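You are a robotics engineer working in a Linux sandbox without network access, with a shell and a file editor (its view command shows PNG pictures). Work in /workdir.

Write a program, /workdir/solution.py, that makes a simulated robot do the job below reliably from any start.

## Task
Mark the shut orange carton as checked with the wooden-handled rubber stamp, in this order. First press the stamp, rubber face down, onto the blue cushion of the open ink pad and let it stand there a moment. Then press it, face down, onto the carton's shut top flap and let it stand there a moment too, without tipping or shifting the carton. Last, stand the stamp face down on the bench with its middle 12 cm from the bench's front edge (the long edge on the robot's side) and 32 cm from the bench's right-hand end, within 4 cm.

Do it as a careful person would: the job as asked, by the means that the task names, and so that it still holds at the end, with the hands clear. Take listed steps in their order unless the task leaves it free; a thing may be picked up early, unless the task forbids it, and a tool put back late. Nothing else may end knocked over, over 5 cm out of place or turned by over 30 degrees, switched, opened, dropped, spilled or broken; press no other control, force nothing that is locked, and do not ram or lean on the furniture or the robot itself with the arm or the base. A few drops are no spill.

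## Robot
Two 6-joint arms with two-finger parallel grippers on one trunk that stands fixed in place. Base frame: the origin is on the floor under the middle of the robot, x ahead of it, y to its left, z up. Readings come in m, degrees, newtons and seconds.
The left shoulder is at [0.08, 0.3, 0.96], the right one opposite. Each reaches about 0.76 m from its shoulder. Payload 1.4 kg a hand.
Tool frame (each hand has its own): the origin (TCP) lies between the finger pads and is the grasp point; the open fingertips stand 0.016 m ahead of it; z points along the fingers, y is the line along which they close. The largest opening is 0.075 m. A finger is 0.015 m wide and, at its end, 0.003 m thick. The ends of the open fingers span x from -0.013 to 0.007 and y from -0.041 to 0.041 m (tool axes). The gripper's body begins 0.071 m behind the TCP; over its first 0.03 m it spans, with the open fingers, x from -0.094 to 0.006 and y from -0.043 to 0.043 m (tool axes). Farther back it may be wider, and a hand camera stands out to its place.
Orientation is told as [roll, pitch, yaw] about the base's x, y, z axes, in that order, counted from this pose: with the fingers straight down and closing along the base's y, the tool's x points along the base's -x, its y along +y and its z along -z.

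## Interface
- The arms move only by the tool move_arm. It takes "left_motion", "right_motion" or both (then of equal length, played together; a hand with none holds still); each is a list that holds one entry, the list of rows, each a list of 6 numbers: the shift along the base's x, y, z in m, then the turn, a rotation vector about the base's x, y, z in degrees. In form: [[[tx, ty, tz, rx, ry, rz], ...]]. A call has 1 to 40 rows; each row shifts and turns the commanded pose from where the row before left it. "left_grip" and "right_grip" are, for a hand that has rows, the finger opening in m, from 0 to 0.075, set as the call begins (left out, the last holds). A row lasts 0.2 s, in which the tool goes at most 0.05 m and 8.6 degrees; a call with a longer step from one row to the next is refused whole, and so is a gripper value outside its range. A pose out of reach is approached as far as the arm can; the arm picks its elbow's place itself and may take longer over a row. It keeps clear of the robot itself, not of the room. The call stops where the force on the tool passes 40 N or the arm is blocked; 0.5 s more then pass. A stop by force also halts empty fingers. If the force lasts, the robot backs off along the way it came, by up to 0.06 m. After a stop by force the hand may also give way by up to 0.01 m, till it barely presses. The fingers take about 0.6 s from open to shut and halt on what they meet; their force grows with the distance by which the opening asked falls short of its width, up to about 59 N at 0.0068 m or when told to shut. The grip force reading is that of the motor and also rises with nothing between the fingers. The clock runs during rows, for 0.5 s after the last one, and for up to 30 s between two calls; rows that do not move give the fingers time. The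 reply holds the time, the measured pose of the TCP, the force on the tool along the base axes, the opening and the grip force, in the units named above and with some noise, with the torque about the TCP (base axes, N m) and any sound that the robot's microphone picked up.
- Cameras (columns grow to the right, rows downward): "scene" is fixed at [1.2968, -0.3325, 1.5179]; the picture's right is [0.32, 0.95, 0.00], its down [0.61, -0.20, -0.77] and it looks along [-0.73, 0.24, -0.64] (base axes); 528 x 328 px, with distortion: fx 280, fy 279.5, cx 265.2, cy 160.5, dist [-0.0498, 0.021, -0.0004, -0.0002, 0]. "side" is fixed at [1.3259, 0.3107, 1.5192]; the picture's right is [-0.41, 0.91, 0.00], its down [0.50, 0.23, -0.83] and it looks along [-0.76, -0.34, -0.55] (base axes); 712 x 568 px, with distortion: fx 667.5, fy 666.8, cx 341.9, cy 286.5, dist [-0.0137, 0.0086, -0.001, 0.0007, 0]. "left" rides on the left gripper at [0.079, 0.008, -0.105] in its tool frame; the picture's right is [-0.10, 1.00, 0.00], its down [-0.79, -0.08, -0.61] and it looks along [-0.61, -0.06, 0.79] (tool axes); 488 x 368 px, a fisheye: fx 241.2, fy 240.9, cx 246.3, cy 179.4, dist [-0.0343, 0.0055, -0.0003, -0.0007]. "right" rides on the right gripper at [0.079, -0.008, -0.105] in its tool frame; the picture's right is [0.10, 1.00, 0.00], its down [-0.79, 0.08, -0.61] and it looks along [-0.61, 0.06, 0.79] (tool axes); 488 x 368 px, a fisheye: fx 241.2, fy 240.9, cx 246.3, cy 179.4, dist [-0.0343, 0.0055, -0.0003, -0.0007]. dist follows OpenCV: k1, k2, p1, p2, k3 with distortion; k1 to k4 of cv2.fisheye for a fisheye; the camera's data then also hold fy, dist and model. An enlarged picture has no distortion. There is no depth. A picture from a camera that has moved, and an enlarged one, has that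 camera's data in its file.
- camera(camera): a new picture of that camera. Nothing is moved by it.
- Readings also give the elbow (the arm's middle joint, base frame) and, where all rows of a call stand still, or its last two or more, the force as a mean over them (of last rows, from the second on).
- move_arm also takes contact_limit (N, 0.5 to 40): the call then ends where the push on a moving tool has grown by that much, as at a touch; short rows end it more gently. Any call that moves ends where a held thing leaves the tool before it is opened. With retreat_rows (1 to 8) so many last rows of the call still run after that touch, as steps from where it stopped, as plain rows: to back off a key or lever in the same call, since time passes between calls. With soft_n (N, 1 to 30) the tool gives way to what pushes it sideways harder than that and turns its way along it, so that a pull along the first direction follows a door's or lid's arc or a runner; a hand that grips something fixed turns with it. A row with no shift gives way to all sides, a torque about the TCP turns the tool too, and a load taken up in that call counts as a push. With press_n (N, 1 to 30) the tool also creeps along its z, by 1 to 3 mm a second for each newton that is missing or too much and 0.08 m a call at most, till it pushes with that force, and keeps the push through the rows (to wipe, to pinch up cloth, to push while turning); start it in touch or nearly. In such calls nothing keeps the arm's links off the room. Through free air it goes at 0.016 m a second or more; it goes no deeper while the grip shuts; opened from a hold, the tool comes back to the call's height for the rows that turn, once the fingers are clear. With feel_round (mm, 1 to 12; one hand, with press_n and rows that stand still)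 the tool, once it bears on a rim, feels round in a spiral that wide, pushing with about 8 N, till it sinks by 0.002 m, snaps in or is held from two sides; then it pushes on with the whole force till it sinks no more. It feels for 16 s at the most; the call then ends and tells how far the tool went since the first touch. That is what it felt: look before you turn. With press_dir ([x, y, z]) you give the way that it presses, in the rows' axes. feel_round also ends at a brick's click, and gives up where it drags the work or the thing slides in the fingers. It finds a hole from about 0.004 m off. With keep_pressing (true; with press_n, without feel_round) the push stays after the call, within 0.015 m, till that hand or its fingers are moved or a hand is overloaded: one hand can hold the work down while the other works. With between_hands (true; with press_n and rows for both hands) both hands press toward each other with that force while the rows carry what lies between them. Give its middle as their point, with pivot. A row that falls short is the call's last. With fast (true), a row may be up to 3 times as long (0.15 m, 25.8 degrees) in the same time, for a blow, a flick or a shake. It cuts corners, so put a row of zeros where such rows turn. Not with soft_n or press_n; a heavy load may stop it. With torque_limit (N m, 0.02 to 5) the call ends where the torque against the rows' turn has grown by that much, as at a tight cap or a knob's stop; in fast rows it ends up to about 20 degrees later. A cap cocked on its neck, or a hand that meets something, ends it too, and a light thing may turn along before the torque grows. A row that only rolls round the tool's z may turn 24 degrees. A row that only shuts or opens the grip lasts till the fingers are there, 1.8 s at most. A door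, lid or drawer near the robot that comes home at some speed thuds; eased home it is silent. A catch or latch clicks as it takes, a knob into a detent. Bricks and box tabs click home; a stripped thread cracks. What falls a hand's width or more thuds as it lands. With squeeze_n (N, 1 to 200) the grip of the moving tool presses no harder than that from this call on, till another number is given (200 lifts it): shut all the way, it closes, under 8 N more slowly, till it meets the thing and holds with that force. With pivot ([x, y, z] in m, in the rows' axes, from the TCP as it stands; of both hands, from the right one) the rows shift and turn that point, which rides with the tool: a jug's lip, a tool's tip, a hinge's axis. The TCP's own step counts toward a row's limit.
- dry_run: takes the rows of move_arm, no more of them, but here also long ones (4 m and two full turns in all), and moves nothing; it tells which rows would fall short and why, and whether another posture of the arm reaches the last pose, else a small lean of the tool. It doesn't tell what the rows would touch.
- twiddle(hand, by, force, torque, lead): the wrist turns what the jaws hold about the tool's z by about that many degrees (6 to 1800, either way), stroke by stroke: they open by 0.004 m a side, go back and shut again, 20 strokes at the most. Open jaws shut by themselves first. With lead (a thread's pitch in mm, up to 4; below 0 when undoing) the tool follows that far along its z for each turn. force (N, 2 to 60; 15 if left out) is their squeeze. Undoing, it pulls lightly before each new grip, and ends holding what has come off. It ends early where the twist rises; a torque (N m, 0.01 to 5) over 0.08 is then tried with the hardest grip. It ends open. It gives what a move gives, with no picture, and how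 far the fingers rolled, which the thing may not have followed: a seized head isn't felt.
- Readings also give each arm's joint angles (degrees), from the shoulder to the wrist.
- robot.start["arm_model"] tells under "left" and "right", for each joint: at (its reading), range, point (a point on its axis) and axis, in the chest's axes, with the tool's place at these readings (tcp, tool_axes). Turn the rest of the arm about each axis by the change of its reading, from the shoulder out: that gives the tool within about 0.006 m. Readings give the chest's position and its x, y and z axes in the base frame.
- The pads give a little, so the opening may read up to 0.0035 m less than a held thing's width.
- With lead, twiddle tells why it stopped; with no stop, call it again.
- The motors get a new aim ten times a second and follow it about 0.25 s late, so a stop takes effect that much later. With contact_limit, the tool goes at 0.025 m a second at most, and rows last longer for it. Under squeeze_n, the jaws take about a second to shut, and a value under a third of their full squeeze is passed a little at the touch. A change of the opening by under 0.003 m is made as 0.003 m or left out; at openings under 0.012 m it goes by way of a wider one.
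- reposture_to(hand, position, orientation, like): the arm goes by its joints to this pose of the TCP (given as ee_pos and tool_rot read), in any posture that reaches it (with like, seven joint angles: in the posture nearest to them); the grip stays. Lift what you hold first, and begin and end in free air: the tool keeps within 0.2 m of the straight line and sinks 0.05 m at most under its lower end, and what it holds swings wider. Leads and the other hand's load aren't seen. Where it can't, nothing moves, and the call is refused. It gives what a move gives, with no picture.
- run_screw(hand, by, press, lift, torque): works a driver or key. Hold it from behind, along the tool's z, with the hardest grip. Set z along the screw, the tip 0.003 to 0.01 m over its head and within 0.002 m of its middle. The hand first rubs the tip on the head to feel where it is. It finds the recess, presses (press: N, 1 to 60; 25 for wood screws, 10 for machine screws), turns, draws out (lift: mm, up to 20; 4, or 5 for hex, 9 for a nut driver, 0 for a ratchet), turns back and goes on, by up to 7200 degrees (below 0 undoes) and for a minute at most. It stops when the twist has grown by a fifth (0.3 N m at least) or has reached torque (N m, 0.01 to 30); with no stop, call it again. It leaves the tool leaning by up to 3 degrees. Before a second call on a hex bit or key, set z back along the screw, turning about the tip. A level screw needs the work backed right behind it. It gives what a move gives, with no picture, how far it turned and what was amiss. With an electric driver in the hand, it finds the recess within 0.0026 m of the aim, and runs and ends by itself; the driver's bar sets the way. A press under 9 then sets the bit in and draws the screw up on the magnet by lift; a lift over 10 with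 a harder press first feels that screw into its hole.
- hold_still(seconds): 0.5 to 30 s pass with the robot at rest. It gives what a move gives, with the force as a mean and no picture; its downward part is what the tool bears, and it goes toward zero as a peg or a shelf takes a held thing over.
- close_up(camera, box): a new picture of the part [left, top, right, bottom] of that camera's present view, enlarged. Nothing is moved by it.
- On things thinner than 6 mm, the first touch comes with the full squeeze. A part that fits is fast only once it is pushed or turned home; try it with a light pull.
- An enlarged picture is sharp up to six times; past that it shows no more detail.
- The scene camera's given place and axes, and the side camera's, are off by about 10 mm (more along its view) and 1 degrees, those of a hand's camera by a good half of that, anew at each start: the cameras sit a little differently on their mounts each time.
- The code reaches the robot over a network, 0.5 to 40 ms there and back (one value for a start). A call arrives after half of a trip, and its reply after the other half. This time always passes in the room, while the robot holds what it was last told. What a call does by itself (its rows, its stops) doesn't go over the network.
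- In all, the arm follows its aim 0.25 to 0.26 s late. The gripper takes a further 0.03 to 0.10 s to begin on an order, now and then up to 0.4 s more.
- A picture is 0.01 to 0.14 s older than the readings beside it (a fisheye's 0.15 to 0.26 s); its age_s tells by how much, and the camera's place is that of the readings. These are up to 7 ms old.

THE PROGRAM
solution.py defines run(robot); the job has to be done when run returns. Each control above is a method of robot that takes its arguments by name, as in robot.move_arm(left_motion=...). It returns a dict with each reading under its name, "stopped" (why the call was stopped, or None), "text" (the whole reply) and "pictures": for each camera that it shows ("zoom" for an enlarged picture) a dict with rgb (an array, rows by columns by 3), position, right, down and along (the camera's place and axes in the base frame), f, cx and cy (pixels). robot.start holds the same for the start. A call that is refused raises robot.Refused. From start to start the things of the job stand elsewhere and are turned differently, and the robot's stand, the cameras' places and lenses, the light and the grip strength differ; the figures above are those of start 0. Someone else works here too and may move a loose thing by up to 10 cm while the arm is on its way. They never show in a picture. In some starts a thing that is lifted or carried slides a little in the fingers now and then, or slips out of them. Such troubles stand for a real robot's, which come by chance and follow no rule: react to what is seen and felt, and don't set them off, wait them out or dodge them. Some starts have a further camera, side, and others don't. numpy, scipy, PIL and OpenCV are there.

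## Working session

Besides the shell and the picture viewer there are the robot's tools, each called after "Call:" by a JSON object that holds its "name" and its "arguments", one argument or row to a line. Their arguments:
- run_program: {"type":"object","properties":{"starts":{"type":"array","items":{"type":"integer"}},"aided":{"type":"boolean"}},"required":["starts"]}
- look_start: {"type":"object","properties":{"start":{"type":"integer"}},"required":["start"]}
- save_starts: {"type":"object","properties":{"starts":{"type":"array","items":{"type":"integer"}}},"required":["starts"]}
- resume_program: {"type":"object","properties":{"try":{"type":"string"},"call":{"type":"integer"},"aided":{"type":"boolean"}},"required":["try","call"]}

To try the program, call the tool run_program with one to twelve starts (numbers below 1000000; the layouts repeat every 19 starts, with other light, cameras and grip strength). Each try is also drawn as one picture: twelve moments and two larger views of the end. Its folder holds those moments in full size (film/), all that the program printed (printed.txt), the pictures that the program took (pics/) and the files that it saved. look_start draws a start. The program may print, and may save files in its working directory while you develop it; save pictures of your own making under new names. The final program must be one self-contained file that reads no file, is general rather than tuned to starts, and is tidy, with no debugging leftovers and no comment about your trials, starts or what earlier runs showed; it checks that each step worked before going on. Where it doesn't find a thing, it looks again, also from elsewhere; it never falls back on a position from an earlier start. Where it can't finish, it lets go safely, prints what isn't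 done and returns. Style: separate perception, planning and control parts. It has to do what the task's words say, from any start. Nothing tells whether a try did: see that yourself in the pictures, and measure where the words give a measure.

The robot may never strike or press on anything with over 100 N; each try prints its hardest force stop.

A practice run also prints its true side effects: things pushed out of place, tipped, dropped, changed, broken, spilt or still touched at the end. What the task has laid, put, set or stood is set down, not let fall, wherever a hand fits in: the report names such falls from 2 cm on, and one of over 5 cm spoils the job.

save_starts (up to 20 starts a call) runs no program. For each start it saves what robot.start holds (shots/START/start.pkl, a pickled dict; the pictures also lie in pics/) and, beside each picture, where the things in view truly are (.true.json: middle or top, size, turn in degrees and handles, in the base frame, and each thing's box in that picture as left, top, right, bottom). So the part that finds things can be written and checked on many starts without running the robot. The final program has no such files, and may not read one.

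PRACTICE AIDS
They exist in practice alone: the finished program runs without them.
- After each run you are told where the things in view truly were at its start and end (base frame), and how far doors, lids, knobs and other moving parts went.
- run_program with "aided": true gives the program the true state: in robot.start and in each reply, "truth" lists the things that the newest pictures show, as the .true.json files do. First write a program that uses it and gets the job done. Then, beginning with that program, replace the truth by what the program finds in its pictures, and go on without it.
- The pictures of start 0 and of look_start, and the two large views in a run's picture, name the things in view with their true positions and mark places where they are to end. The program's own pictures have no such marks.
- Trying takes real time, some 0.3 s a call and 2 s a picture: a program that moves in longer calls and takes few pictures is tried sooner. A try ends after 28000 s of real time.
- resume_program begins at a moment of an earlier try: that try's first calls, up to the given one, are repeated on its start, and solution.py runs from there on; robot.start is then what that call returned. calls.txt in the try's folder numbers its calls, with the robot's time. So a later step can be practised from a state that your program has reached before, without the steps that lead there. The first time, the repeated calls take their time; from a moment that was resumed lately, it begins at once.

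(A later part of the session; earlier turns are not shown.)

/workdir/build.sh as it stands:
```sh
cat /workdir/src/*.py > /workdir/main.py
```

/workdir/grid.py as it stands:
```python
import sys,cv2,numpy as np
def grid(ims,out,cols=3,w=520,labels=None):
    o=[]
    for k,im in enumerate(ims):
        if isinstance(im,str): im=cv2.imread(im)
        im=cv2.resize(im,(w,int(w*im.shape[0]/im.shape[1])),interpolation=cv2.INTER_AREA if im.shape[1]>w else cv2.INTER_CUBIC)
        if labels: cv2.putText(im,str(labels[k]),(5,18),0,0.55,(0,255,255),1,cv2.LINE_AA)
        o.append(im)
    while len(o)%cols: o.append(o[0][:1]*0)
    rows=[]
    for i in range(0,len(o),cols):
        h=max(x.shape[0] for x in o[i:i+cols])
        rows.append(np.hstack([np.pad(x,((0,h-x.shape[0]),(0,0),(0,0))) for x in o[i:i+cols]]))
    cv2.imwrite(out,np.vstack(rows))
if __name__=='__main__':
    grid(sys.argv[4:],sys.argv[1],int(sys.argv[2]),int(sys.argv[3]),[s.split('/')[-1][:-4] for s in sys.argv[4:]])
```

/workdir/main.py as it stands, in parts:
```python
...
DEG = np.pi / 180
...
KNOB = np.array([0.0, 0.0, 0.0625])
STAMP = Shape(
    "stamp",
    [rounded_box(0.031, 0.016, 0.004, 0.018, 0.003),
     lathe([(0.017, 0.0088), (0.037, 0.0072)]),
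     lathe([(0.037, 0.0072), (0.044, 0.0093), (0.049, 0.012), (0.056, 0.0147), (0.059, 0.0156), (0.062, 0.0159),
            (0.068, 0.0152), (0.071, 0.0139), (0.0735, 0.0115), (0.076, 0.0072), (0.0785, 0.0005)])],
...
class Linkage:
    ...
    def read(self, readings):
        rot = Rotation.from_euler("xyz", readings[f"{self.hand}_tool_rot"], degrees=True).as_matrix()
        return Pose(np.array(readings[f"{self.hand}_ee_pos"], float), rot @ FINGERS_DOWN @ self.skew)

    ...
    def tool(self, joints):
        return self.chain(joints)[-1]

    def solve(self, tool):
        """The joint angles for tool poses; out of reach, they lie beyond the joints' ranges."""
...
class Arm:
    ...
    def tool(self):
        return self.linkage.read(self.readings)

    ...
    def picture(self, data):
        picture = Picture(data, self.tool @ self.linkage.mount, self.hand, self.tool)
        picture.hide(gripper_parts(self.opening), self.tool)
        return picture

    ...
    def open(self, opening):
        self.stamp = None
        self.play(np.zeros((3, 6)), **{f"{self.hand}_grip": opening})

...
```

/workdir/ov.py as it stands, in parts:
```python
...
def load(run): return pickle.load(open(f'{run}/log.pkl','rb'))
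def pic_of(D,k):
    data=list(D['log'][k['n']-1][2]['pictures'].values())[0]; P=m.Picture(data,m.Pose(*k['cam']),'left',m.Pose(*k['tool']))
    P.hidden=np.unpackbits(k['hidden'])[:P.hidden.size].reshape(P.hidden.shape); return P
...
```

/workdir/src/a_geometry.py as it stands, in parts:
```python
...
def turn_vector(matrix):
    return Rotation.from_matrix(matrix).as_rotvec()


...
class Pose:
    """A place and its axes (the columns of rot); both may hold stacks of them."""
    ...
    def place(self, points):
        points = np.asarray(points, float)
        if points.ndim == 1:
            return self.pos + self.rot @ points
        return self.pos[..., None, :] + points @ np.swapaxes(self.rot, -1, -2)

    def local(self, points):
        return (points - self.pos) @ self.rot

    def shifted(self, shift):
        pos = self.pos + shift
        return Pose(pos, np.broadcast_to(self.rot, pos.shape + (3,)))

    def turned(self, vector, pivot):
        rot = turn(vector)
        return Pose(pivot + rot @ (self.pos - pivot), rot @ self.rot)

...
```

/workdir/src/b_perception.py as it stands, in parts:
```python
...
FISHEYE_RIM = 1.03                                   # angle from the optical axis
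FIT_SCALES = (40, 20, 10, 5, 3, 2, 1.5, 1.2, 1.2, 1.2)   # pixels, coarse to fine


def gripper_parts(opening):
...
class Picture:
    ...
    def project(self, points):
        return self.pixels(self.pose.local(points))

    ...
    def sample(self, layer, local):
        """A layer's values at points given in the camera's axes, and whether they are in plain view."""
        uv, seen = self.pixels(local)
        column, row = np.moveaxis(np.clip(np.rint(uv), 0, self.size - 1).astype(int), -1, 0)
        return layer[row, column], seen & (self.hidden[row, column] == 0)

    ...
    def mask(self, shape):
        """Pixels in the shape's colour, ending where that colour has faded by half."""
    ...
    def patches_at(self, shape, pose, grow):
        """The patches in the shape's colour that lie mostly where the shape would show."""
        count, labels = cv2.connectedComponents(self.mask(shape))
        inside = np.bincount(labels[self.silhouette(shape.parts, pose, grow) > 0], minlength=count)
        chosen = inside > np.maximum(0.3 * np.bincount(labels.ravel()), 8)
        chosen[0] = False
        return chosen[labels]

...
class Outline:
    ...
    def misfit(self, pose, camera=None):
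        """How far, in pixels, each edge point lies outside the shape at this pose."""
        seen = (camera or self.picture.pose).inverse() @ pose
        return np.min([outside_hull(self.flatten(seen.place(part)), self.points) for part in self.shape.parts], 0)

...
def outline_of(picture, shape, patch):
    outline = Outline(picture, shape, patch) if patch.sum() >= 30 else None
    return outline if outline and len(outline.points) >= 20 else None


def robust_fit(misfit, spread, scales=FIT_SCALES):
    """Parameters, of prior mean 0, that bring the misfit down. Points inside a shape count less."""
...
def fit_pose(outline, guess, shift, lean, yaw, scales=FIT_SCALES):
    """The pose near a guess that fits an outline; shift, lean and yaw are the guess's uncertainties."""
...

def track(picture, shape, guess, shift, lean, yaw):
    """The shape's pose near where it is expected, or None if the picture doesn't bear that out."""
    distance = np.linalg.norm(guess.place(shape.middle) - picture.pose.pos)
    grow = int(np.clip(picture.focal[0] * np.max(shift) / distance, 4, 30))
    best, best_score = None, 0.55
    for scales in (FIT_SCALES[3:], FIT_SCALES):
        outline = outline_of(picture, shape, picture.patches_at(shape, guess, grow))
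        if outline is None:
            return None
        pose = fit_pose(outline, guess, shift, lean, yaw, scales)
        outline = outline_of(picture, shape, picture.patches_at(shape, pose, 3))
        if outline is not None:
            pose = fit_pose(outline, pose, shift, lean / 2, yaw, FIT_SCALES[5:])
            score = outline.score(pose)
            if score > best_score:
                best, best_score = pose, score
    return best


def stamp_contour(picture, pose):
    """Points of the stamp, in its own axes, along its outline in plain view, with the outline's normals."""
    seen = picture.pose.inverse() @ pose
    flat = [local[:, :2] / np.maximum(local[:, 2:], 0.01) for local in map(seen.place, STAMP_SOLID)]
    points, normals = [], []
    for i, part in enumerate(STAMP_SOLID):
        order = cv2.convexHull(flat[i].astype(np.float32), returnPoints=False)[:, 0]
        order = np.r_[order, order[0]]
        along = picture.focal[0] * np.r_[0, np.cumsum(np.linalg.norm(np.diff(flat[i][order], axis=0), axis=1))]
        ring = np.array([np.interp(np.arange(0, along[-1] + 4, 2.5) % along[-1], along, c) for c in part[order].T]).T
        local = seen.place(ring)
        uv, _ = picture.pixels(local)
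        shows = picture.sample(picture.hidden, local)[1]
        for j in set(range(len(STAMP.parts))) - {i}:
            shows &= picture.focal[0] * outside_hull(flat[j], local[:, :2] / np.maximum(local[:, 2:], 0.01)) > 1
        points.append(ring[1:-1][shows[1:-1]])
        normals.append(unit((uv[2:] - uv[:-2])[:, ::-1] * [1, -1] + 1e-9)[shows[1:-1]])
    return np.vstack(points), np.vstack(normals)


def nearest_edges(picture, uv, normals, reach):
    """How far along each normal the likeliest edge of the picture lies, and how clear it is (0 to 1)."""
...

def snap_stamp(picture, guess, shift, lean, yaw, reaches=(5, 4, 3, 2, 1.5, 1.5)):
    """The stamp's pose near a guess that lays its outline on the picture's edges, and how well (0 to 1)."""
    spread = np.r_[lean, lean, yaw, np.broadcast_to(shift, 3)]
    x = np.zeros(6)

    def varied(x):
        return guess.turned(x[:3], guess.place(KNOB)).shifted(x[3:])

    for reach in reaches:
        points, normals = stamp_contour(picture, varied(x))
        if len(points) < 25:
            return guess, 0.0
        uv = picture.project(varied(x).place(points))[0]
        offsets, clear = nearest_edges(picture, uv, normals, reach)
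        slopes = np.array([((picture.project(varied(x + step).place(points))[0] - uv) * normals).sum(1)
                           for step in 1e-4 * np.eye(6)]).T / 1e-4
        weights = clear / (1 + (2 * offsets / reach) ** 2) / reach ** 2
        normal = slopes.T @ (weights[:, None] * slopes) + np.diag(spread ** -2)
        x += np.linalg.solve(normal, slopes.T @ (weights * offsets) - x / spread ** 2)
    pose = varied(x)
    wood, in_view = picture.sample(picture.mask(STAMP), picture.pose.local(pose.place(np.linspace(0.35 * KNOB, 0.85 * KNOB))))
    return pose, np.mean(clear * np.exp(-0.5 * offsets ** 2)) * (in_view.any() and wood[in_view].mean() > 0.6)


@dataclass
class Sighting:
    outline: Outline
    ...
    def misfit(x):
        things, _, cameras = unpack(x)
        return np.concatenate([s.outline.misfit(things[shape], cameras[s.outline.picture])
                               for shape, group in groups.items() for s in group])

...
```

View /workdir/v/a.png

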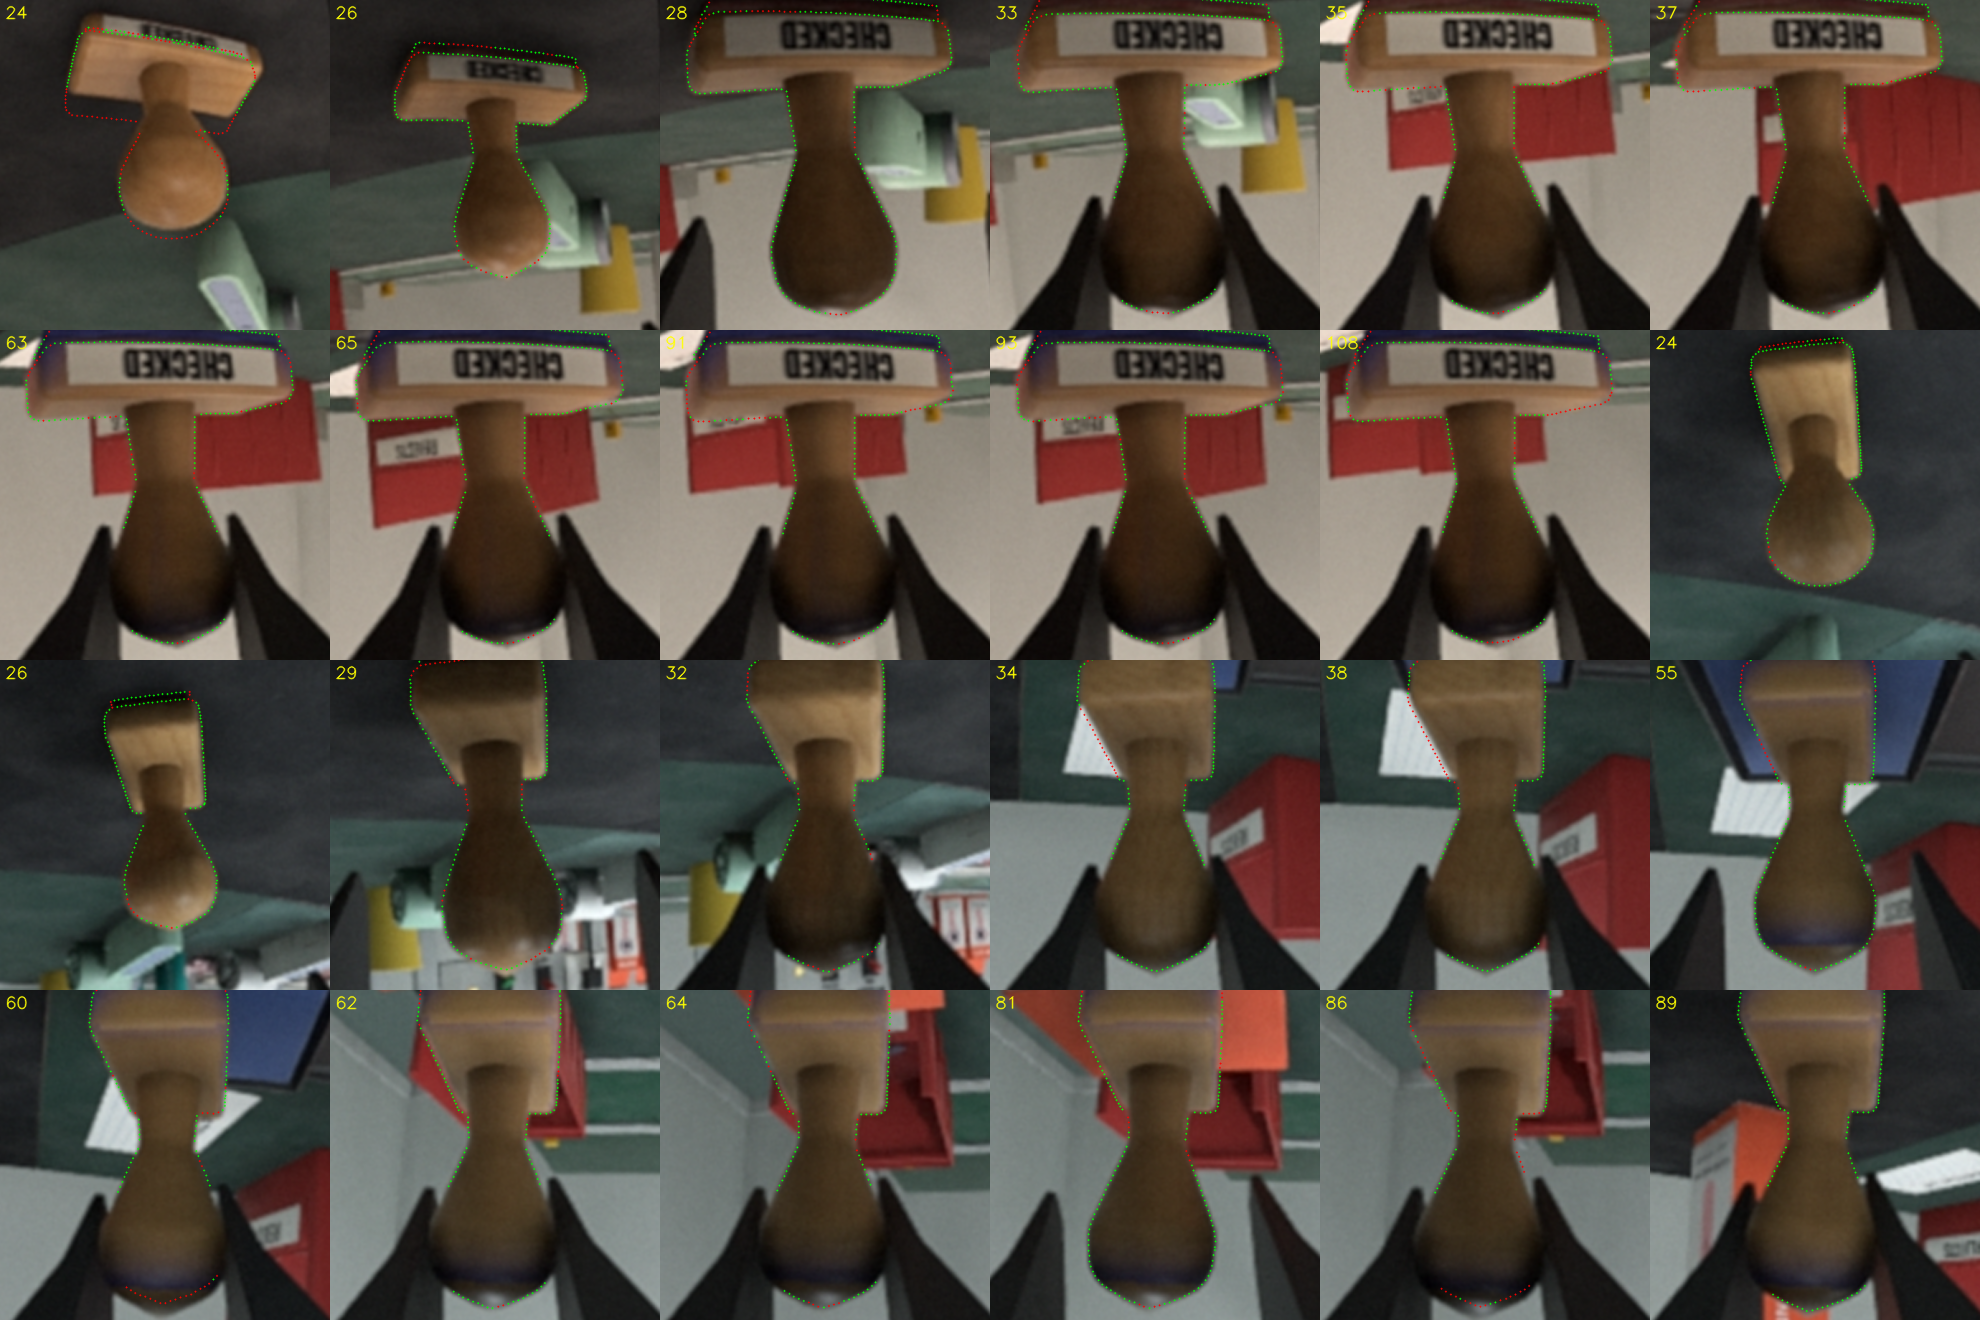

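```bash
cd /workdir; python - <<'E'
s=open('src/b_perception.py').read()
old=s[s.index('def snap_stamp('):s.index('@dataclass\nclass Sighting')]
new='''def snap_stamp(picture, varied, spread, x):
    """From x on, the parameters of varied that lay the stamp's outline on the picture's edges, and how well."""
    for reach in (6, 4, 3, 2, 1.5, 1.5):
        points, normals = stamp_contour(picture, varied(x))
        if len(points) < 25:
            return x, 0.0
        uv = picture.project(varied(x).place(points))[0]
        offsets, clear = nearest_edges(picture, uv, normals, reach)
        slopes = np.array([((picture.project(varied(x + step).place(points))[0] - uv) * normals).sum(1)
                           for step in 1e-4 * np.eye(6)]).T / 1e-4
        weights = clear / (1 + (2 * offsets / reach) ** 2) / reach ** 2
        normal = slopes.T @ (weights[:, None] * slopes) + np.diag(spread ** -2)
        x = x + np.linalg.solve(normal, slopes.T @ (weights * offsets) - x / spread ** 2)
    handle = picture.pose.local(varied(x).place(np.linspace(0.35 * KNOB, 0.85 * KNOB)))
    wood, in_view = picture.sample(picture.mask(STAMP), handle)
    return x, np.mean(clear * np.exp(-0.5 * offsets ** 2)) * (in_view.any() and wood[in_view].mean() > 0.6)


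def track_stamp(picture, guess, shift, lean, yaw):
    """Like track, but by the picture's edges, as label and ink break up the wood's colour seen from close by."""
    knob = guess.place(KNOB)
    spread = np.r_[lean, lean, yaw, shift, shift, shift]

    def varied(x):
        return guess.turned(x[:3], knob).shifted(x[3:])

    starts = [np.zeros(6)]
    outline = outline_near(picture, STAMP, guess, shift)
    if outline:
        starts.append(robust_fit(lambda x: outline.misfit(varied(x)), spread))
    best, score = max((snap_stamp(picture, varied, spread, x) for x in starts), key=lambda fit: fit[1])
    for nudge in np.diag([0, 0, 0, 0.004, 0.004, 0.004])[3:], np.diag(spread) * (score < 0.6):
        for x in [best + sign * step for step in nudge if step.any() for sign in (-1, 1)]:
            best, score = max((best, score), snap_stamp(picture, varied, spread, x), key=lambda fit: fit[1])
    track_stamp.score = score
    return varied(best) if score > 0.5 else None


'''
s=s.replace(old,new)
old=s[s.index('def track(picture'):s.index('def stamp_contour')]
new='''def outline_near(picture, shape, guess, shift):
    """The outline of the patches in the shape's colour that lie within about a shift of a guess, or None."""
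    distance = np.linalg.norm(guess.place(shape.middle) - picture.pose.pos)
    grow = int(np.clip(picture.focal[0] * shift / distance, 3, 30))
    return outline_of(picture, shape, picture.patches_at(shape, guess, grow))


def track(picture, shape, guess, shift, lean, yaw):
    """The shape's pose near where it is expected, or None if the picture doesn't bear that out."""
    best, best_score = None, 0.55
    rough = outline_near(picture, shape, guess, shift)
    for scales in (FIT_SCALES[3:], FIT_SCALES) if rough else ():
        pose = fit_pose(rough, guess, shift, lean, yaw, scales)
        outline = outline_near(picture, shape, pose, 0)
        if outline:
            pose = fit_pose(outline, pose, shift, lean / 2, yaw, FIT_SCALES[5:])
            score = outline.score(pose)
            if score > best_score:
                best, best_score = pose, score
    return best


'''
s=s.replace(old,new)
open('src/b_perception.py','w').write(s)
E
sh build.sh
cat > ttrack.py <<'E'
import sys,time,numpy as np,cv2, main as m
from ov import load,pic_of
np.set_printoptions(precision=1,suppress=True,linewidth=190)
rng=np.random.default_rng(0)
for run in sys.argv[1:]:
    D=load(run); done=set()
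    for k in D['marks']:
        if k['shape']!='stamp' or k['n'] in done or k['n']>110: continue
        done.add(k['n']); P=pic_of(D,k); g=m.Pose(*k['guess']); held=D['log'][k['n']-2][2]['left_gripper_width']<.04
        t0=time.time(); r=m.track_stamp(P,g,.008,3*m.DEG,6*m.DEG); dt=time.time()-t0; sc=m.track_stamp.score
        if r is None: print(k['n'],'NONE',sc); continue
        out=[]
        for sh,le,ya,args in ((.004,2,4,(.005,3*m.DEG,5*m.DEG)),(.009,2,5,(.012,2*m.DEG,6*m.DEG)),(.006,15,15,(.012,20*m.DEG,25*m.DEG))):
            o=''
            for i in range(4):
                g2=r.turned(rng.normal(size=3)*[le,le,ya]*m.DEG,r.place(m.KNOB)).shifted(rng.normal(size=3)*sh)
                q=m.track_stamp(P,g2,*args)
                if q is None: o+=' NONE'
                else: o+=' %.0f/%.0f(%.2f)'%(1000*np.linalg.norm(q.pos-r.pos),np.linalg.norm(m.turn_vector(q.rot@r.rot.T))/m.DEG,m.track_stamp.score)
            out.append(o)
        print(k['n'],int(held),'sc %.2f %.2fs'%(sc,dt),' |'.join(out))
E
python ttrack.py runs/010_start15 runs/008_start0
```

```text
24 0 sc 0.72 0.24s  0/0(0.72) 0/0(0.72) 0/0(0.72) 0/0(0.72) | 0/0(0.72) 0/0(0.72) 0/0(0.72) 0/0(0.72) | 1/3(0.58) 0/0(0.72) 0/0(0.72) 1/5(0.55)
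26 0 sc 0.70 0.25s  0/1(0.70) 0/1(0.70) 0/0(0.70) 1/1(0.70) | 0/0(0.70) 1/1(0.70) 0/1(0.69) 1/1(0.69) | 0/0(0.70) 0/0(0.70) 2/8(0.56) 0/0(0.70)
28 0 sc 0.75 0.28s  1/2(0.75) 1/1(0.75) 1/2(0.75) 0/0(0.75) | 1/1(0.75) 0/1(0.75) 0/0(0.75) 1/1(0.75) | 0/0(0.75) 0/0(0.75) 1/2(0.75) 0/0(0.76)
33 1 sc 0.74 0.14s  0/1(0.74) 0/1(0.74) 0/1(0.74) 0/1(0.74) | 0/0(0.74) 1/2(0.73) 0/0(0.73) 1/2(0.73) | 0/1(0.74) 0/1(0.74) 0/1(0.74) 0/1(0.74)
35 1 sc 0.77 0.13s  0/1(0.77) 0/0(0.77) 0/0(0.77) 0/0(0.77) | 0/0(0.77) 0/0(0.77) 0/1(0.77) 0/0(0.77) | 0/0(0.77) 0/0(0.77) 0/1(0.77) 0/0(0.77)
37 1 sc 0.75 0.13s  0/0(0.75) 0/0(0.75) 1/2(0.73) 1/2(0.74) | 0/0(0.75) 0/1(0.75) 0/0(0.75) 1/2(0.73) | 0/1(0.74) 0/0(0.75) 0/1(0.75) 0/0(0.75)
63 1 sc 0.76 0.13s  0/1(0.76) 0/0(0.76) 0/1(0.76) 0/0(0.76) | 0/1(0.76) 0/0(0.76) NONE NONE | NONE 1/1(0.73) 0/1(0.73) 2/48(0.51)
65 1 sc 0.78 0.13s  0/0(0.78) 0/0(0.78) 1/1(0.78) 0/1(0.78) | 1/3(0.53) 0/0(0.78) 0/1(0.78) 0/1(0.78) | 4/25(0.54) 3/18(0.51) 4/16(0.52) NONE
91 1 sc 0.73 0.30s  0/1(0.74) 0/1(0.74) 0/0(0.74) 0/0(0.73) | NONE 0/1(0.73) NONE NONE | NONE 2/3(0.71) NONE NONE
93 1 sc 0.75 0.30s  0/1(0.76) 0/2(0.76) 1/2(0.76) 0/1(0.76) | NONE 0/1(0.76) 0/2(0.76) 1/2(0.75) | 4/15(0.50) 11/12(0.64) 1/2(0.76) 3/18(0.51)
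108 1 sc 0.72 0.13s  1/2(0.74) 1/3(0.74) 0/1(0.73) 1/2(0.73) | 1/2(0.73) NONE 0/1(0.70) 1/3(0.74) | 3/37(0.54) NONE NONE 1/2(0.74)
24 0 sc 0.72 0.14s  0/0(0.72) 0/1(0.72) 0/0(0.72) 0/0(0.71) | 1/1(0.70) 0/0(0.72) 0/0(0.71) 0/0(0.72) | 0/0(0.72) NONE 0/0(0.72) NONE
26 0 sc 0.74 0.12s  0/0(0.74) 0/0(0.74) 0/0(0.74) 0/0(0.74) | 0/0(0.74) 0/0(0.74) 0/1(0.74) 0/0(0.74) | 0/0(0.74) 0/0(0.74) 0/0(0.74) 0/0(0.74)
29 0 sc 0.67 0.13s  0/0(0.67) 0/0(0.67) 0/0(0.66) 0/0(0.66) | 0/0(0.66) 0/0(0.65) 0/0(0.66) 1/1(0.66) | 0/0(0.66) 0/0(0.65) 0/0(0.66) 0/0(0.67)
32 1 sc 0.66 0.12s  0/0(0.66) 0/0(0.66) 0/0(0.67) 0/0(0.66) | 0/0(0.66) 1/1(0.66) 1/1(0.65) 1/1(0.65) | 0/0(0.66) 0/0(0.66) 0/0(0.68) 0/0(0.67)
34 1 sc 0.70 0.13s  0/1(0.70) 0/0(0.69) 1/2(0.69) 0/1(0.70) | 1/1(0.69) 1/1(0.69) 0/0(0.70) 0/0(0.69) | 0/1(0.70) 0/0(0.70) 0/0(0.70) 0/0(0.70)
38 1 sc 0.70 0.13s  1/1(0.70) 0/1(0.69) 0/0(0.69) 0/1(0.69) | 0/0(0.70) 1/1(0.70) 1/1(0.68) 1/1(0.70) | 0/0(0.70) 0/0(0.70) 0/1(0.70) 0/1(0.69)
55 0 sc 0.69 0.13s  0/0(0.69) 0/0(0.69) 0/0(0.69) 0/0(0.69) | 1/1(0.67) 0/0(0.69) 1/1(0.68) 0/1(0.68) | 0/0(0.69) NONE 0/0(0.69) 1/1(0.68)
60 1 sc 0.61 0.29s  0/0(0.61) 0/1(0.61) 0/0(0.61) 0/1(0.61) | 0/1(0.59) 0/0(0.61) 1/1(0.60) NONE | 0/0(0.61) 0/1(0.61) NONE 0/0(0.61)
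62 1 sc 0.70 0.12s  0/0(0.69) 0/0(0.70) 0/0(0.70) 0/0(0.69) | NONE 0/0(0.69) 0/0(0.69) 0/1(0.69) | 0/0(0.70) 0/0(0.70) 0/0(0.70) NONE
64 1 sc 0.66 0.12s  0/0(0.66) 0/0(0.66) 0/0(0.66) 0/0(0.65) | 0/0(0.66) 0/0(0.66) 0/1(0.66) 0/0(0.66) | 0/0(0.66) 4/7(0.67) 4/7(0.66) 0/0(0.66)
81 0 sc 0.71 0.13s  0/0(0.70) 0/1(0.70) 0/0(0.71) 0/0(0.71) | 0/1(0.70) 0/0(0.71) 0/0(0.71) 1/2(0.70) | 0/0(0.71) 0/0(0.71) 0/0(0.71) 0/0(0.71)
86 1 sc 0.64 0.28s  2/4(0.66) 0/1(0.63) 2/4(0.66) 2/4(0.67) | 2/4(0.65) 1/1(0.64) 2/3(0.62) 2/4(0.66) | NONE 2/4(0.66) 2/4(0.66) 2/4(0.66)
89 1 sc 0.81 0.12s  0/0(0.80) 0/0(0.80) 0/0(0.81) 0/1(0.80) | 1/1(0.79) 0/0(0.80) 0/0(0.81) 0/1(0.80) | 0/0(0.81) 0/0(0.81) 0/0(0.81) 0/0(0.81)
102 0 sc 0.75 0.13s  0/0(0.75) 0/1(0.74) 0/0(0.75) 0/0(0.75) | 0/0(0.75) 0/0(0.75) 0/1(0.74) 0/0(0.74) | 0/0(0.75) 0/0(0.75) 0/0(0.75) 0/0(0.75)
```

```bash
cd /workdir; python - <<'E'
s=open('src/b_perception.py').read()
old=s[s.index('    starts = [np.zeros(6)]\n'):s.index('    track_stamp.score')]
new='''    def best_of(starts):
        return max((snap_stamp(picture, varied, spread, x) for x in starts), key=lambda fit: fit[1])

    outline = outline_near(picture, STAMP, guess, shift)
    by_colour = [robust_fit(lambda x: outline.misfit(varied(x)), spread)] if outline else []
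    best, score = best_of([np.zeros(6)] + by_colour)
    scatter = np.random.default_rng(0)
    for _ in range(4):
        if score < 0.62:
            best, score = best_of([best, *scatter.normal(0, 0.8 * spread, (12, 6))])
    best, score = best_of([best, *(best + 0.004 * np.vstack([np.eye(6)[3:], -np.eye(6)[3:]]))])
'''
s=s.replace(old,new).replace('if score > 0.5 else None\n\n\n@dataclass','if score > 0.53 else None\n\n\n@dataclass')
open('src/b_perception.py','w').write(s)
E
sh build.sh;python ttrack.py runs/010_start15 runs/008_start0
```

```text
24 0 sc 0.72 0.30s  0/0(0.72) 0/0(0.72) 0/0(0.72) 0/0(0.72) | 0/0(0.72) 0/0(0.72) 0/0(0.72) 0/0(0.72) | 0/0(0.72) 0/0(0.72) 0/0(0.72) 0/1(0.69)
26 0 sc 0.70 0.29s  0/1(0.70) 0/1(0.70) 0/0(0.70) 1/1(0.70) | 0/0(0.70) 1/1(0.70) 0/1(0.69) 1/1(0.70) | 0/0(0.70) 0/0(0.70) NONE 0/0(0.70)
28 0 sc 0.75 0.19s  1/2(0.75) 1/1(0.75) 1/2(0.75) 0/0(0.75) | 1/1(0.75) 0/1(0.75) 0/0(0.75) 1/1(0.75) | 0/0(0.75) 0/0(0.75) 1/1(0.75) 0/0(0.76)
33 1 sc 0.74 0.18s  0/1(0.74) 0/1(0.74) 0/0(0.74) 0/1(0.74) | 0/0(0.74) 1/2(0.73) 0/0(0.74) 1/2(0.73) | 0/1(0.74) 0/0(0.74) 0/1(0.74) 0/0(0.74)
35 1 sc 0.77 0.18s  0/1(0.77) 0/0(0.77) 0/0(0.77) 0/0(0.77) | 0/0(0.77) 0/0(0.77) 0/1(0.77) 0/0(0.77) | 0/0(0.77) 0/0(0.77) 0/1(0.77) 0/0(0.77)
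37 1 sc 0.75 0.18s  0/0(0.75) 0/0(0.75) 1/2(0.73) 1/2(0.74) | 0/0(0.75) 0/1(0.75) 0/1(0.75) 1/2(0.73) | 0/1(0.74) 0/0(0.75) 0/0(0.74) 0/0(0.75)
63 1 sc 0.76 0.18s  0/1(0.76) 0/0(0.76) 0/1(0.76) 0/0(0.76) | 0/1(0.76) 0/0(0.76) 0/1(0.75) NONE | 16/19(0.53) 0/0(0.74) 0/1(0.76) NONE
65 1 sc 0.78 0.40s  0/0(0.78) 0/0(0.78) 0/1(0.78) 0/1(0.78) | NONE 0/0(0.78) 0/1(0.78) 0/1(0.78) | 10/29(0.57) 9/27(0.57) 17/20(0.57) 2/4(0.73)
91 1 sc 0.74 0.60s  0/1(0.74) 0/1(0.74) 0/0(0.74) 0/0(0.73) | 1/2(0.73) 0/1(0.73) 5/3(0.57) 0/1(0.73) | 0/1(0.74) 0/1(0.74) 0/1(0.74) 39/44(0.53)
93 1 sc 0.75 0.63s  0/1(0.76) 1/2(0.76) 1/2(0.76) 0/1(0.76) | 1/1(0.76) 0/1(0.76) 0/2(0.76) 1/2(0.76) | NONE 8/26(0.56) 1/2(0.76) 2/18(0.57)
108 1 sc 0.72 0.31s  1/2(0.74) 1/3(0.74) 0/1(0.73) 1/2(0.73) | 1/2(0.73) 0/2(0.74) 0/0(0.71) 1/3(0.74) | NONE NONE NONE 1/18(0.54)
24 0 sc 0.72 0.29s  0/0(0.72) 0/1(0.72) 0/0(0.72) 0/0(0.71) | 1/1(0.70) 0/0(0.72) 0/0(0.71) 0/0(0.72) | 0/0(0.72) 0/0(0.72) 0/0(0.72) 0/0(0.72)
26 0 sc 0.74 0.25s  0/0(0.74) 0/0(0.74) 0/0(0.74) 0/0(0.74) | 0/0(0.74) 0/0(0.74) 0/1(0.73) 0/0(0.74) | 0/0(0.74) 0/0(0.74) 0/0(0.74) 0/0(0.74)
29 0 sc 0.67 0.32s  0/0(0.67) 0/0(0.67) 0/0(0.66) 0/0(0.66) | 0/0(0.66) 0/0(0.65) 0/0(0.66) 1/1(0.66) | 0/0(0.66) 0/0(0.66) 0/0(0.66) 0/0(0.67)
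32 1 sc 0.66 0.20s  0/0(0.66) 0/0(0.66) 0/0(0.67) 0/0(0.66) | 0/0(0.66) 1/1(0.66) 1/1(0.65) 1/1(0.65) | 0/0(0.66) 0/0(0.66) 0/0(0.68) 0/0(0.67)
34 1 sc 0.70 0.20s  0/1(0.70) 0/0(0.69) 1/2(0.69) 0/1(0.70) | 1/1(0.69) 1/1(0.69) 0/0(0.70) 0/0(0.69) | 0/1(0.70) 0/0(0.70) 0/0(0.70) 0/1(0.70)
38 1 sc 0.70 0.29s  1/1(0.70) 0/1(0.70) 1/1(0.70) 1/1(0.69) | 0/1(0.69) 1/1(0.70) 1/2(0.68) 1/1(0.70) | 0/0(0.69) 0/1(0.70) 0/1(0.69) 1/1(0.69)
55 0 sc 0.69 0.30s  0/0(0.69) 0/0(0.69) 0/0(0.69) 0/0(0.69) | 1/1(0.68) 0/0(0.69) 1/1(0.68) 0/1(0.69) | 0/0(0.69) NONE 0/0(0.69) 0/0(0.69)
60 1 sc 0.61 1.63s  0/0(0.61) 0/1(0.61) 0/0(0.61) 0/1(0.61) | 0/0(0.60) 0/0(0.61) 1/1(0.60) 1/2(0.59) | 0/0(0.61) 0/1(0.61) NONE 0/0(0.61)
62 1 sc 0.70 0.32s  0/0(0.69) 0/0(0.70) 0/0(0.70) 0/0(0.69) | 0/0(0.69) 0/1(0.69) 0/0(0.68) 1/1(0.69) | 0/0(0.70) 0/0(0.70) 0/0(0.70) 4/7(0.68)
64 1 sc 0.66 0.18s  0/0(0.66) 0/0(0.66) 0/0(0.66) 0/0(0.66) | 0/0(0.66) 0/0(0.66) 0/1(0.66) 0/0(0.66) | 0/0(0.66) 4/7(0.67) 4/7(0.66) 0/0(0.66)
81 0 sc 0.71 0.28s  0/0(0.71) 0/1(0.70) 0/0(0.71) 0/0(0.71) | 0/1(0.70) 0/0(0.71) 0/0(0.71) 1/2(0.70) | 0/0(0.71) 0/0(0.71) 0/0(0.71) 0/0(0.71)
86 1 sc 0.64 0.58s  2/4(0.66) 0/1(0.63) 2/4(0.66) 2/4(0.67) | 2/4(0.65) 1/1(0.63) 2/3(0.62) 2/4(0.66) | NONE 2/3(0.65) 2/4(0.66) 2/4(0.66)
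89 1 sc 0.81 0.30s  0/0(0.80) 0/0(0.80) 0/0(0.81) 0/1(0.80) | 1/1(0.79) 0/0(0.80) 0/0(0.81) 0/1(0.80) | 0/0(0.81) 0/0(0.81) 0/0(0.81) 0/0(0.81)
102 0 sc 0.75 0.29s  0/0(0.75) 0/1(0.74) 0/0(0.75) 0/0(0.75) | 0/0(0.75) 0/0(0.75) 0/1(0.74) 0/0(0.74) | 0/0(0.75) 0/0(0.75) 0/0(0.75) 0/0(0.75)
```

```bash
cd /workdir; python - <<'E'
s=open('src/b_perception.py').read()
old=s[s.index('def track_stamp('):s.index('    def best_of(starts)')]
new='''def track_stamp(picture, guess, turns, shifts, axes=np.eye(3)):
    """The stamp's pose near a guess that is uncertain by these turns and shifts about and along the axes, or None.

    This goes by the picture's edges: seen from close by, label and ink break up the wood's colour.
    """
    knob = guess.place(KNOB)
    spread = np.r_[turns, shifts]

    def varied(x):
        return guess.turned(axes @ x[:3], knob).shifted(axes @ x[3:])

'''
s=s.replace(old,new).replace('outline = outline_near(picture, STAMP, guess, shift)\n    by_colour','outline = outline_near(picture, STAMP, guess, max(shifts))\n    by_colour')
open('src/b_perception.py','w').write(s)
E
sh build.sh
cat > ttrack.py <<'E'
import sys,time,numpy as np,cv2, main as m
from ov import load,pic_of
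np.set_printoptions(precision=1,suppress=True,linewidth=190)
rng=np.random.default_rng(0); A=np.array
for run in sys.argv[1:]:
    D=load(run); done=set()
    for k in D['marks']:
        if k['shape']!='stamp' or k['n'] in done or k['n']>110: continue
        done.add(k['n']); P=pic_of(D,k); g=m.Pose(*k['guess']); held=D['log'][k['n']-2][2]['left_gripper_width']<.04
        if not held: continue
        t0=time.time(); r=m.track_stamp(P,g,A([3,3,6])*m.DEG,[.008]*3); dt=time.time()-t0; sc=m.track_stamp.score
        if r is None: print(k['n'],'NONE',sc); continue
        out=[]; R=P.tool.rot
        for tu,sh in (([2,5,2],[.002,.001,.002]),([4,15,4],[.004,.001,.004])):
            o=''
            for i in range(6):
                g2=r.turned(R@(rng.normal(size=3)*tu*m.DEG),r.place(m.KNOB)).shifted(R@(rng.normal(size=3)*sh))
                q=m.track_stamp(P,g2,A([4,4,4])*m.DEG,[.004,.002,.004],R); w=''
                if q is None or m.track_stamp.score<.6: q=m.track_stamp(P,g2,A([7,22,7])*m.DEG,[.006,.002,.006],R); w='w'
                if q is None: o+=' NONE'
                else: o+=' %s%.0f/%.0f(%.2f)'%(w,1000*np.linalg.norm(q.pos-r.pos),np.linalg.norm(m.turn_vector(q.rot@r.rot.T))/m.DEG,m.track_stamp.score)
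            out.append(o)
        print(k['n'],int(held),'sc %.2f %.2fs'%(sc,dt),' |'.join(out))
E
python ttrack.py runs/010_start15 runs/008_start0
```

```text
33 1 sc 0.74 0.35s  0/1(0.74) 1/1(0.74) 0/0(0.73) 0/1(0.74) 0/1(0.74) 0/0(0.74) | 0/0(0.74) 1/2(0.72) 2/4(0.69) 1/0(0.74) 1/2(0.71) w0/1(0.74)
35 1 sc 0.77 0.34s  0/1(0.77) 1/1(0.76) 0/0(0.77) 1/1(0.76) 0/0(0.77) 0/0(0.77) | 0/1(0.76) 0/0(0.76) 1/2(0.75) 0/0(0.77) 2/3(0.74) 1/1(0.74)
37 1 sc 0.75 0.32s  0/0(0.75) 0/1(0.75) 0/0(0.74) 0/0(0.75) 1/2(0.73) 0/1(0.74) | 1/2(0.74) 3/4(0.71) 0/1(0.74) 0/0(0.74) 0/1(0.75) w0/0(0.75)
63 1 sc 0.76 0.32s  0/0(0.76) 0/0(0.76) 0/0(0.76) 0/0(0.75) 0/1(0.76) 1/1(0.75) | 0/1(0.75) NONE 1/1(0.75) w0/1(0.76) 0/1(0.75) 1/3(0.72)
65 1 sc 0.78 0.71s  0/0(0.78) 0/1(0.78) 0/0(0.78) 0/1(0.78) 0/0(0.78) 0/1(0.78) | 0/0(0.78) w0/0(0.78) w0/0(0.78) 0/0(0.78) 0/0(0.77) 0/0(0.78)
91 1 sc 0.74 0.78s  1/1(0.72) 0/1(0.74) 0/0(0.73) 0/0(0.73) 1/2(0.74) 1/1(0.74) | 2/3(0.69) w0/1(0.74) 0/1(0.73) 0/1(0.74) NONE 0/1(0.74)
93 1 sc 0.75 0.73s  0/1(0.76) 1/1(0.76) 0/1(0.76) 0/1(0.76) 0/1(0.76) 0/1(0.76) | 1/2(0.76) w1/2(0.76) w0/1(0.76) 1/2(0.76) 1/2(0.75) 0/1(0.76)
108 1 sc 0.72 0.30s  1/2(0.73) 1/2(0.74) 0/0(0.73) 1/2(0.74) 0/0(0.73) 1/2(0.74) | 0/1(0.73) 1/2(0.73) 0/1(0.74) 2/2(0.69) 0/0(0.73) 1/1(0.74)
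32 1 sc 0.66 0.29s  0/1(0.65) 0/0(0.66) 0/0(0.66) 0/0(0.66) 3/5(0.63) 0/0(0.67) | 4/6(0.63) w0/0(0.66) w0/0(0.67) 0/0(0.67) 0/0(0.66) 2/3(0.63)
34 1 sc 0.70 0.27s  1/1(0.69) 0/0(0.70) 0/1(0.70) 1/1(0.70) 2/2(0.68) 0/1(0.70) | 2/4(0.69) w0/0(0.70) 4/5(0.62) 1/2(0.69) 1/1(0.70) w0/0(0.70)
38 1 sc 0.70 0.31s  0/1(0.70) 1/1(0.69) 0/1(0.70) 2/4(0.70) 1/1(0.69) 1/1(0.69) | w1/1(0.70) 2/3(0.70) 1/2(0.67) 4/6(0.67) w2/4(0.69) 2/3(0.71)
60 1 sc 0.61 1.66s  0/0(0.61) 1/2(0.61) 0/1(0.61) 0/1(0.62) 1/1(0.61) 1/1(0.61) | w0/0(0.61) w0/0(0.61) w0/0(0.61) w0/1(0.61) 0/0(0.61) w0/0(0.61)
62 1 sc 0.70 0.45s  0/0(0.69) 0/0(0.69) 0/0(0.69) 0/0(0.69) 0/0(0.69) 1/1(0.69) | w0/0(0.69) 0/0(0.69) 0/0(0.69) 0/0(0.69) 0/0(0.69) 7/13(0.61)
64 1 sc 0.66 0.31s  4/8(0.67) 0/0(0.65) 1/2(0.65) 0/0(0.66) 1/1(0.66) 1/1(0.66) | 4/7(0.66) w0/0(0.66) 4/9(0.67) 5/10(0.65) w0/0(0.66) 0/0(0.66)
86 1 sc 0.64 0.60s  2/3(0.65) 2/4(0.66) 0/0(0.63) 0/0(0.65) 0/0(0.64) 0/0(0.64) | w2/4(0.67) NONE 3/4(0.65) 5/11(0.65) 2/4(0.66) 1/2(0.61)
89 1 sc 0.81 0.15s  0/0(0.80) 0/0(0.81) 0/0(0.81) 0/0(0.81) 0/0(0.80) 0/0(0.81) | 0/1(0.79) 1/1(0.77) 0/1(0.79) 0/0(0.80) 0/0(0.81) 1/1(0.80)
```

```bash
cd /workdir; python - <<'E'
s=open('src/b_perception.py').read()
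s=s.replace('''    track_stamp.score = score
    return varied(best) if score > 0.53 else None
''','''    return varied(best), score


def find_standing_stamp(picture, guess, shift):
    pose, score = track_stamp(picture, guess, np.array([2, 2, 7]) * DEG, [shift] * 3)
    return pose if score > FAIR_FIT else None


def find_held_stamp(picture, guess):
    """The held stamp's pose or None. If it has slid, then most likely round the line between the finger pads."""
    pose, score = track_stamp(picture, guess, np.array([3, 3, 3]) * DEG, [0.004, 0.002, 0.004], picture.tool.rot)
    if score < GOOD_FIT:
        slid = track_stamp(picture, guess, np.array([7, 22, 7]) * DEG, [0.006, 0.002, 0.006], picture.tool.rot)
        pose, score = slid if slid[1] > score + 0.03 else (pose, score)
    return pose if score > FAIR_FIT else None
''').replace('if score < 0.62:\n            best','if score < GOOD_FIT:\n            best').replace('''    """The stamp's pose near a guess that is uncertain by these turns and shifts about and along the axes, or None.
''','''    """The stamp's pose, and how well it fits, near a guess that is uncertain by so much in these axes.
''').replace('''# pixels, coarse to fine
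''','''# pixels, coarse to fine
FAIR_FIT, GOOD_FIT = 0.53, 0.62                      # shares of the stamp's outline that lie on edges
''')
open('src/b_perception.py','w').write(s)
E
sh build.sh; python - <<'E'
import json,glob
T=json.load(open(glob.glob('/workdir/shots/0/pics/*side*.true.json')[0]))
T=T.get('things',T) if isinstance(T,dict) else T
for t in T: print(t)
E
python ov.py runs/008_start0 33 66
```

```text
{'name': 'rubber stamp', 'centre': [0.396, 0.196, 0.799], 'size': [0.062, 0.032, 0.078], 'yaw': 32.0, 'tilt': 0, 'foot_top_z': [0.76, 0.838], 'handles': [[0.396, 0.196, 0.821]], 'box': [490, 326, 518, 374]}
{'name': 'ink pad', 'top': [0.606, 0.03, 0.774], 'size': [0.096, 0.058], 'yaw': -74.0}
{'name': 'carton flap', 'centre': [0.447, -0.11, 0.95], 'moves': 'turns', 'axis': [0.0, 1.0, 0.0], 'pivot': [0.482, -0.11, 0.95], 'now': -0.0, 'shut_open': [0.0, 150.0], 'box': [305, 233, 357, 259]}
{'name': 'packing bench', 'top': [0.61, 0.05, 0.76], 'size': [0.6, 0.66], 'yaw': -90.0}
{'name': 'fan carton', 'centre': [0.45, -0.11, 0.855], 'size': [0.068, 0.064, 0.19], 'yaw': -90.0, 'tilt': 0, 'foot_top_z': [0.76, 0.95], 'box': [305, 242, 357, 349]}
{'name': 'trim strip', 'centre': [0.615, 0.29, 0.801], 'size': [0.085, 0.014, 0.002], 'yaw': 0.0, 'tilt': 3, 'foot_top_z': [0.798, 0.805], 'box': [526, 430, 547, 470]}
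{'name': 'finished hand fan', 'centre': [0.626, 0.29, 0.783], 'size': [0.113, 0.024, 0.04], 'yaw': 0.0, 'tilt': 3, 'foot_top_z': [0.76, 0.806], 'box': [517, 429, 549, 491]}
{'name': 'trim strip', 'centre': [0.615, 0.465, 0.801], 'size': [0.085, 0.014, 0.002], 'yaw': 0.0, 'tilt': 3, 'foot_top_z': [0.798, 0.805], 'box': [664, 485, 676, 515]}
{'name': 'finished hand fan', 'centre': [0.626, 0.465, 0.783], 'size': [0.113, 0.024, 0.04], 'yaw': 0.0, 'tilt': 3, 'foot_top_z': [0.76, 0.806], 'box': [657, 477, 679, 537]}
{'name': 'batch card', 'centre': [0.62, -0.12, 0.76], 'size': [0.127, 0.076, 0.0], 'yaw': -90.0, 'tilt': 0, 'foot_top_z': [0.76, 0.76], 'box': [256, 366, 327, 416]}
{'name': 'fan head', 'centre': [0.714, 0.29, 0.788], 'handles': [[0.715, 0.29, 0.788]], 'moves': 'turns', 'axis': [0.06, 0.0, -1.0], 'pivot': [0.674, 0.29, 0.786], 'now': 0.0, 'shut_open': [0.0, 80.0], 'box': [492, 482, 548, 538]}
{'name': 'ink pad', 'centre': [0.641, 0.04, 0.768], 'size': [0.11, 0.144, 0.016], 'yaw': -74.0, 'tilt': 0, 'foot_top_z': [0.76, 0.776], 'box': [323, 386, 405, 467]}
{'name': 'fan head', 'centre': [0.714, 0.465, 0.788], 'handles': [[0.715, 0.465, 0.788]], 'moves': 'turns', 'axis': [0.06, 0.0, -1.0], 'pivot': [0.674, 0.465, 0.786], 'now': 0.0, 'shut_open': [0.0, 80.0], 'box': [638, 528, 696, 585]}
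{'name': 'battery cell', 'centre': [0.755, 0.395, 0.792], 'size': [0.018, 0.018, 0.065], 'yaw': -90.0, 'tilt': 0, 'foot_top_z': [0.76, 0.825]}
{'name': 'battery cell', 'centre': [0.782, 0.388, 0.792], 'size': [0.018, 0.018, 0.065], 'yaw': -90.0, 'tilt': 0, 'foot_top_z': [0.76, 0.825]}
{'name': 'handle shell', 'centre': [0.765, 0.475, 0.766], 'size': [0.119, 0.04, 0.012], 'yaw': -86.0, 'tilt': 0, 'foot_top_z': [0.76, 0.772], 'box': [633, 580, 650, 585]}
```

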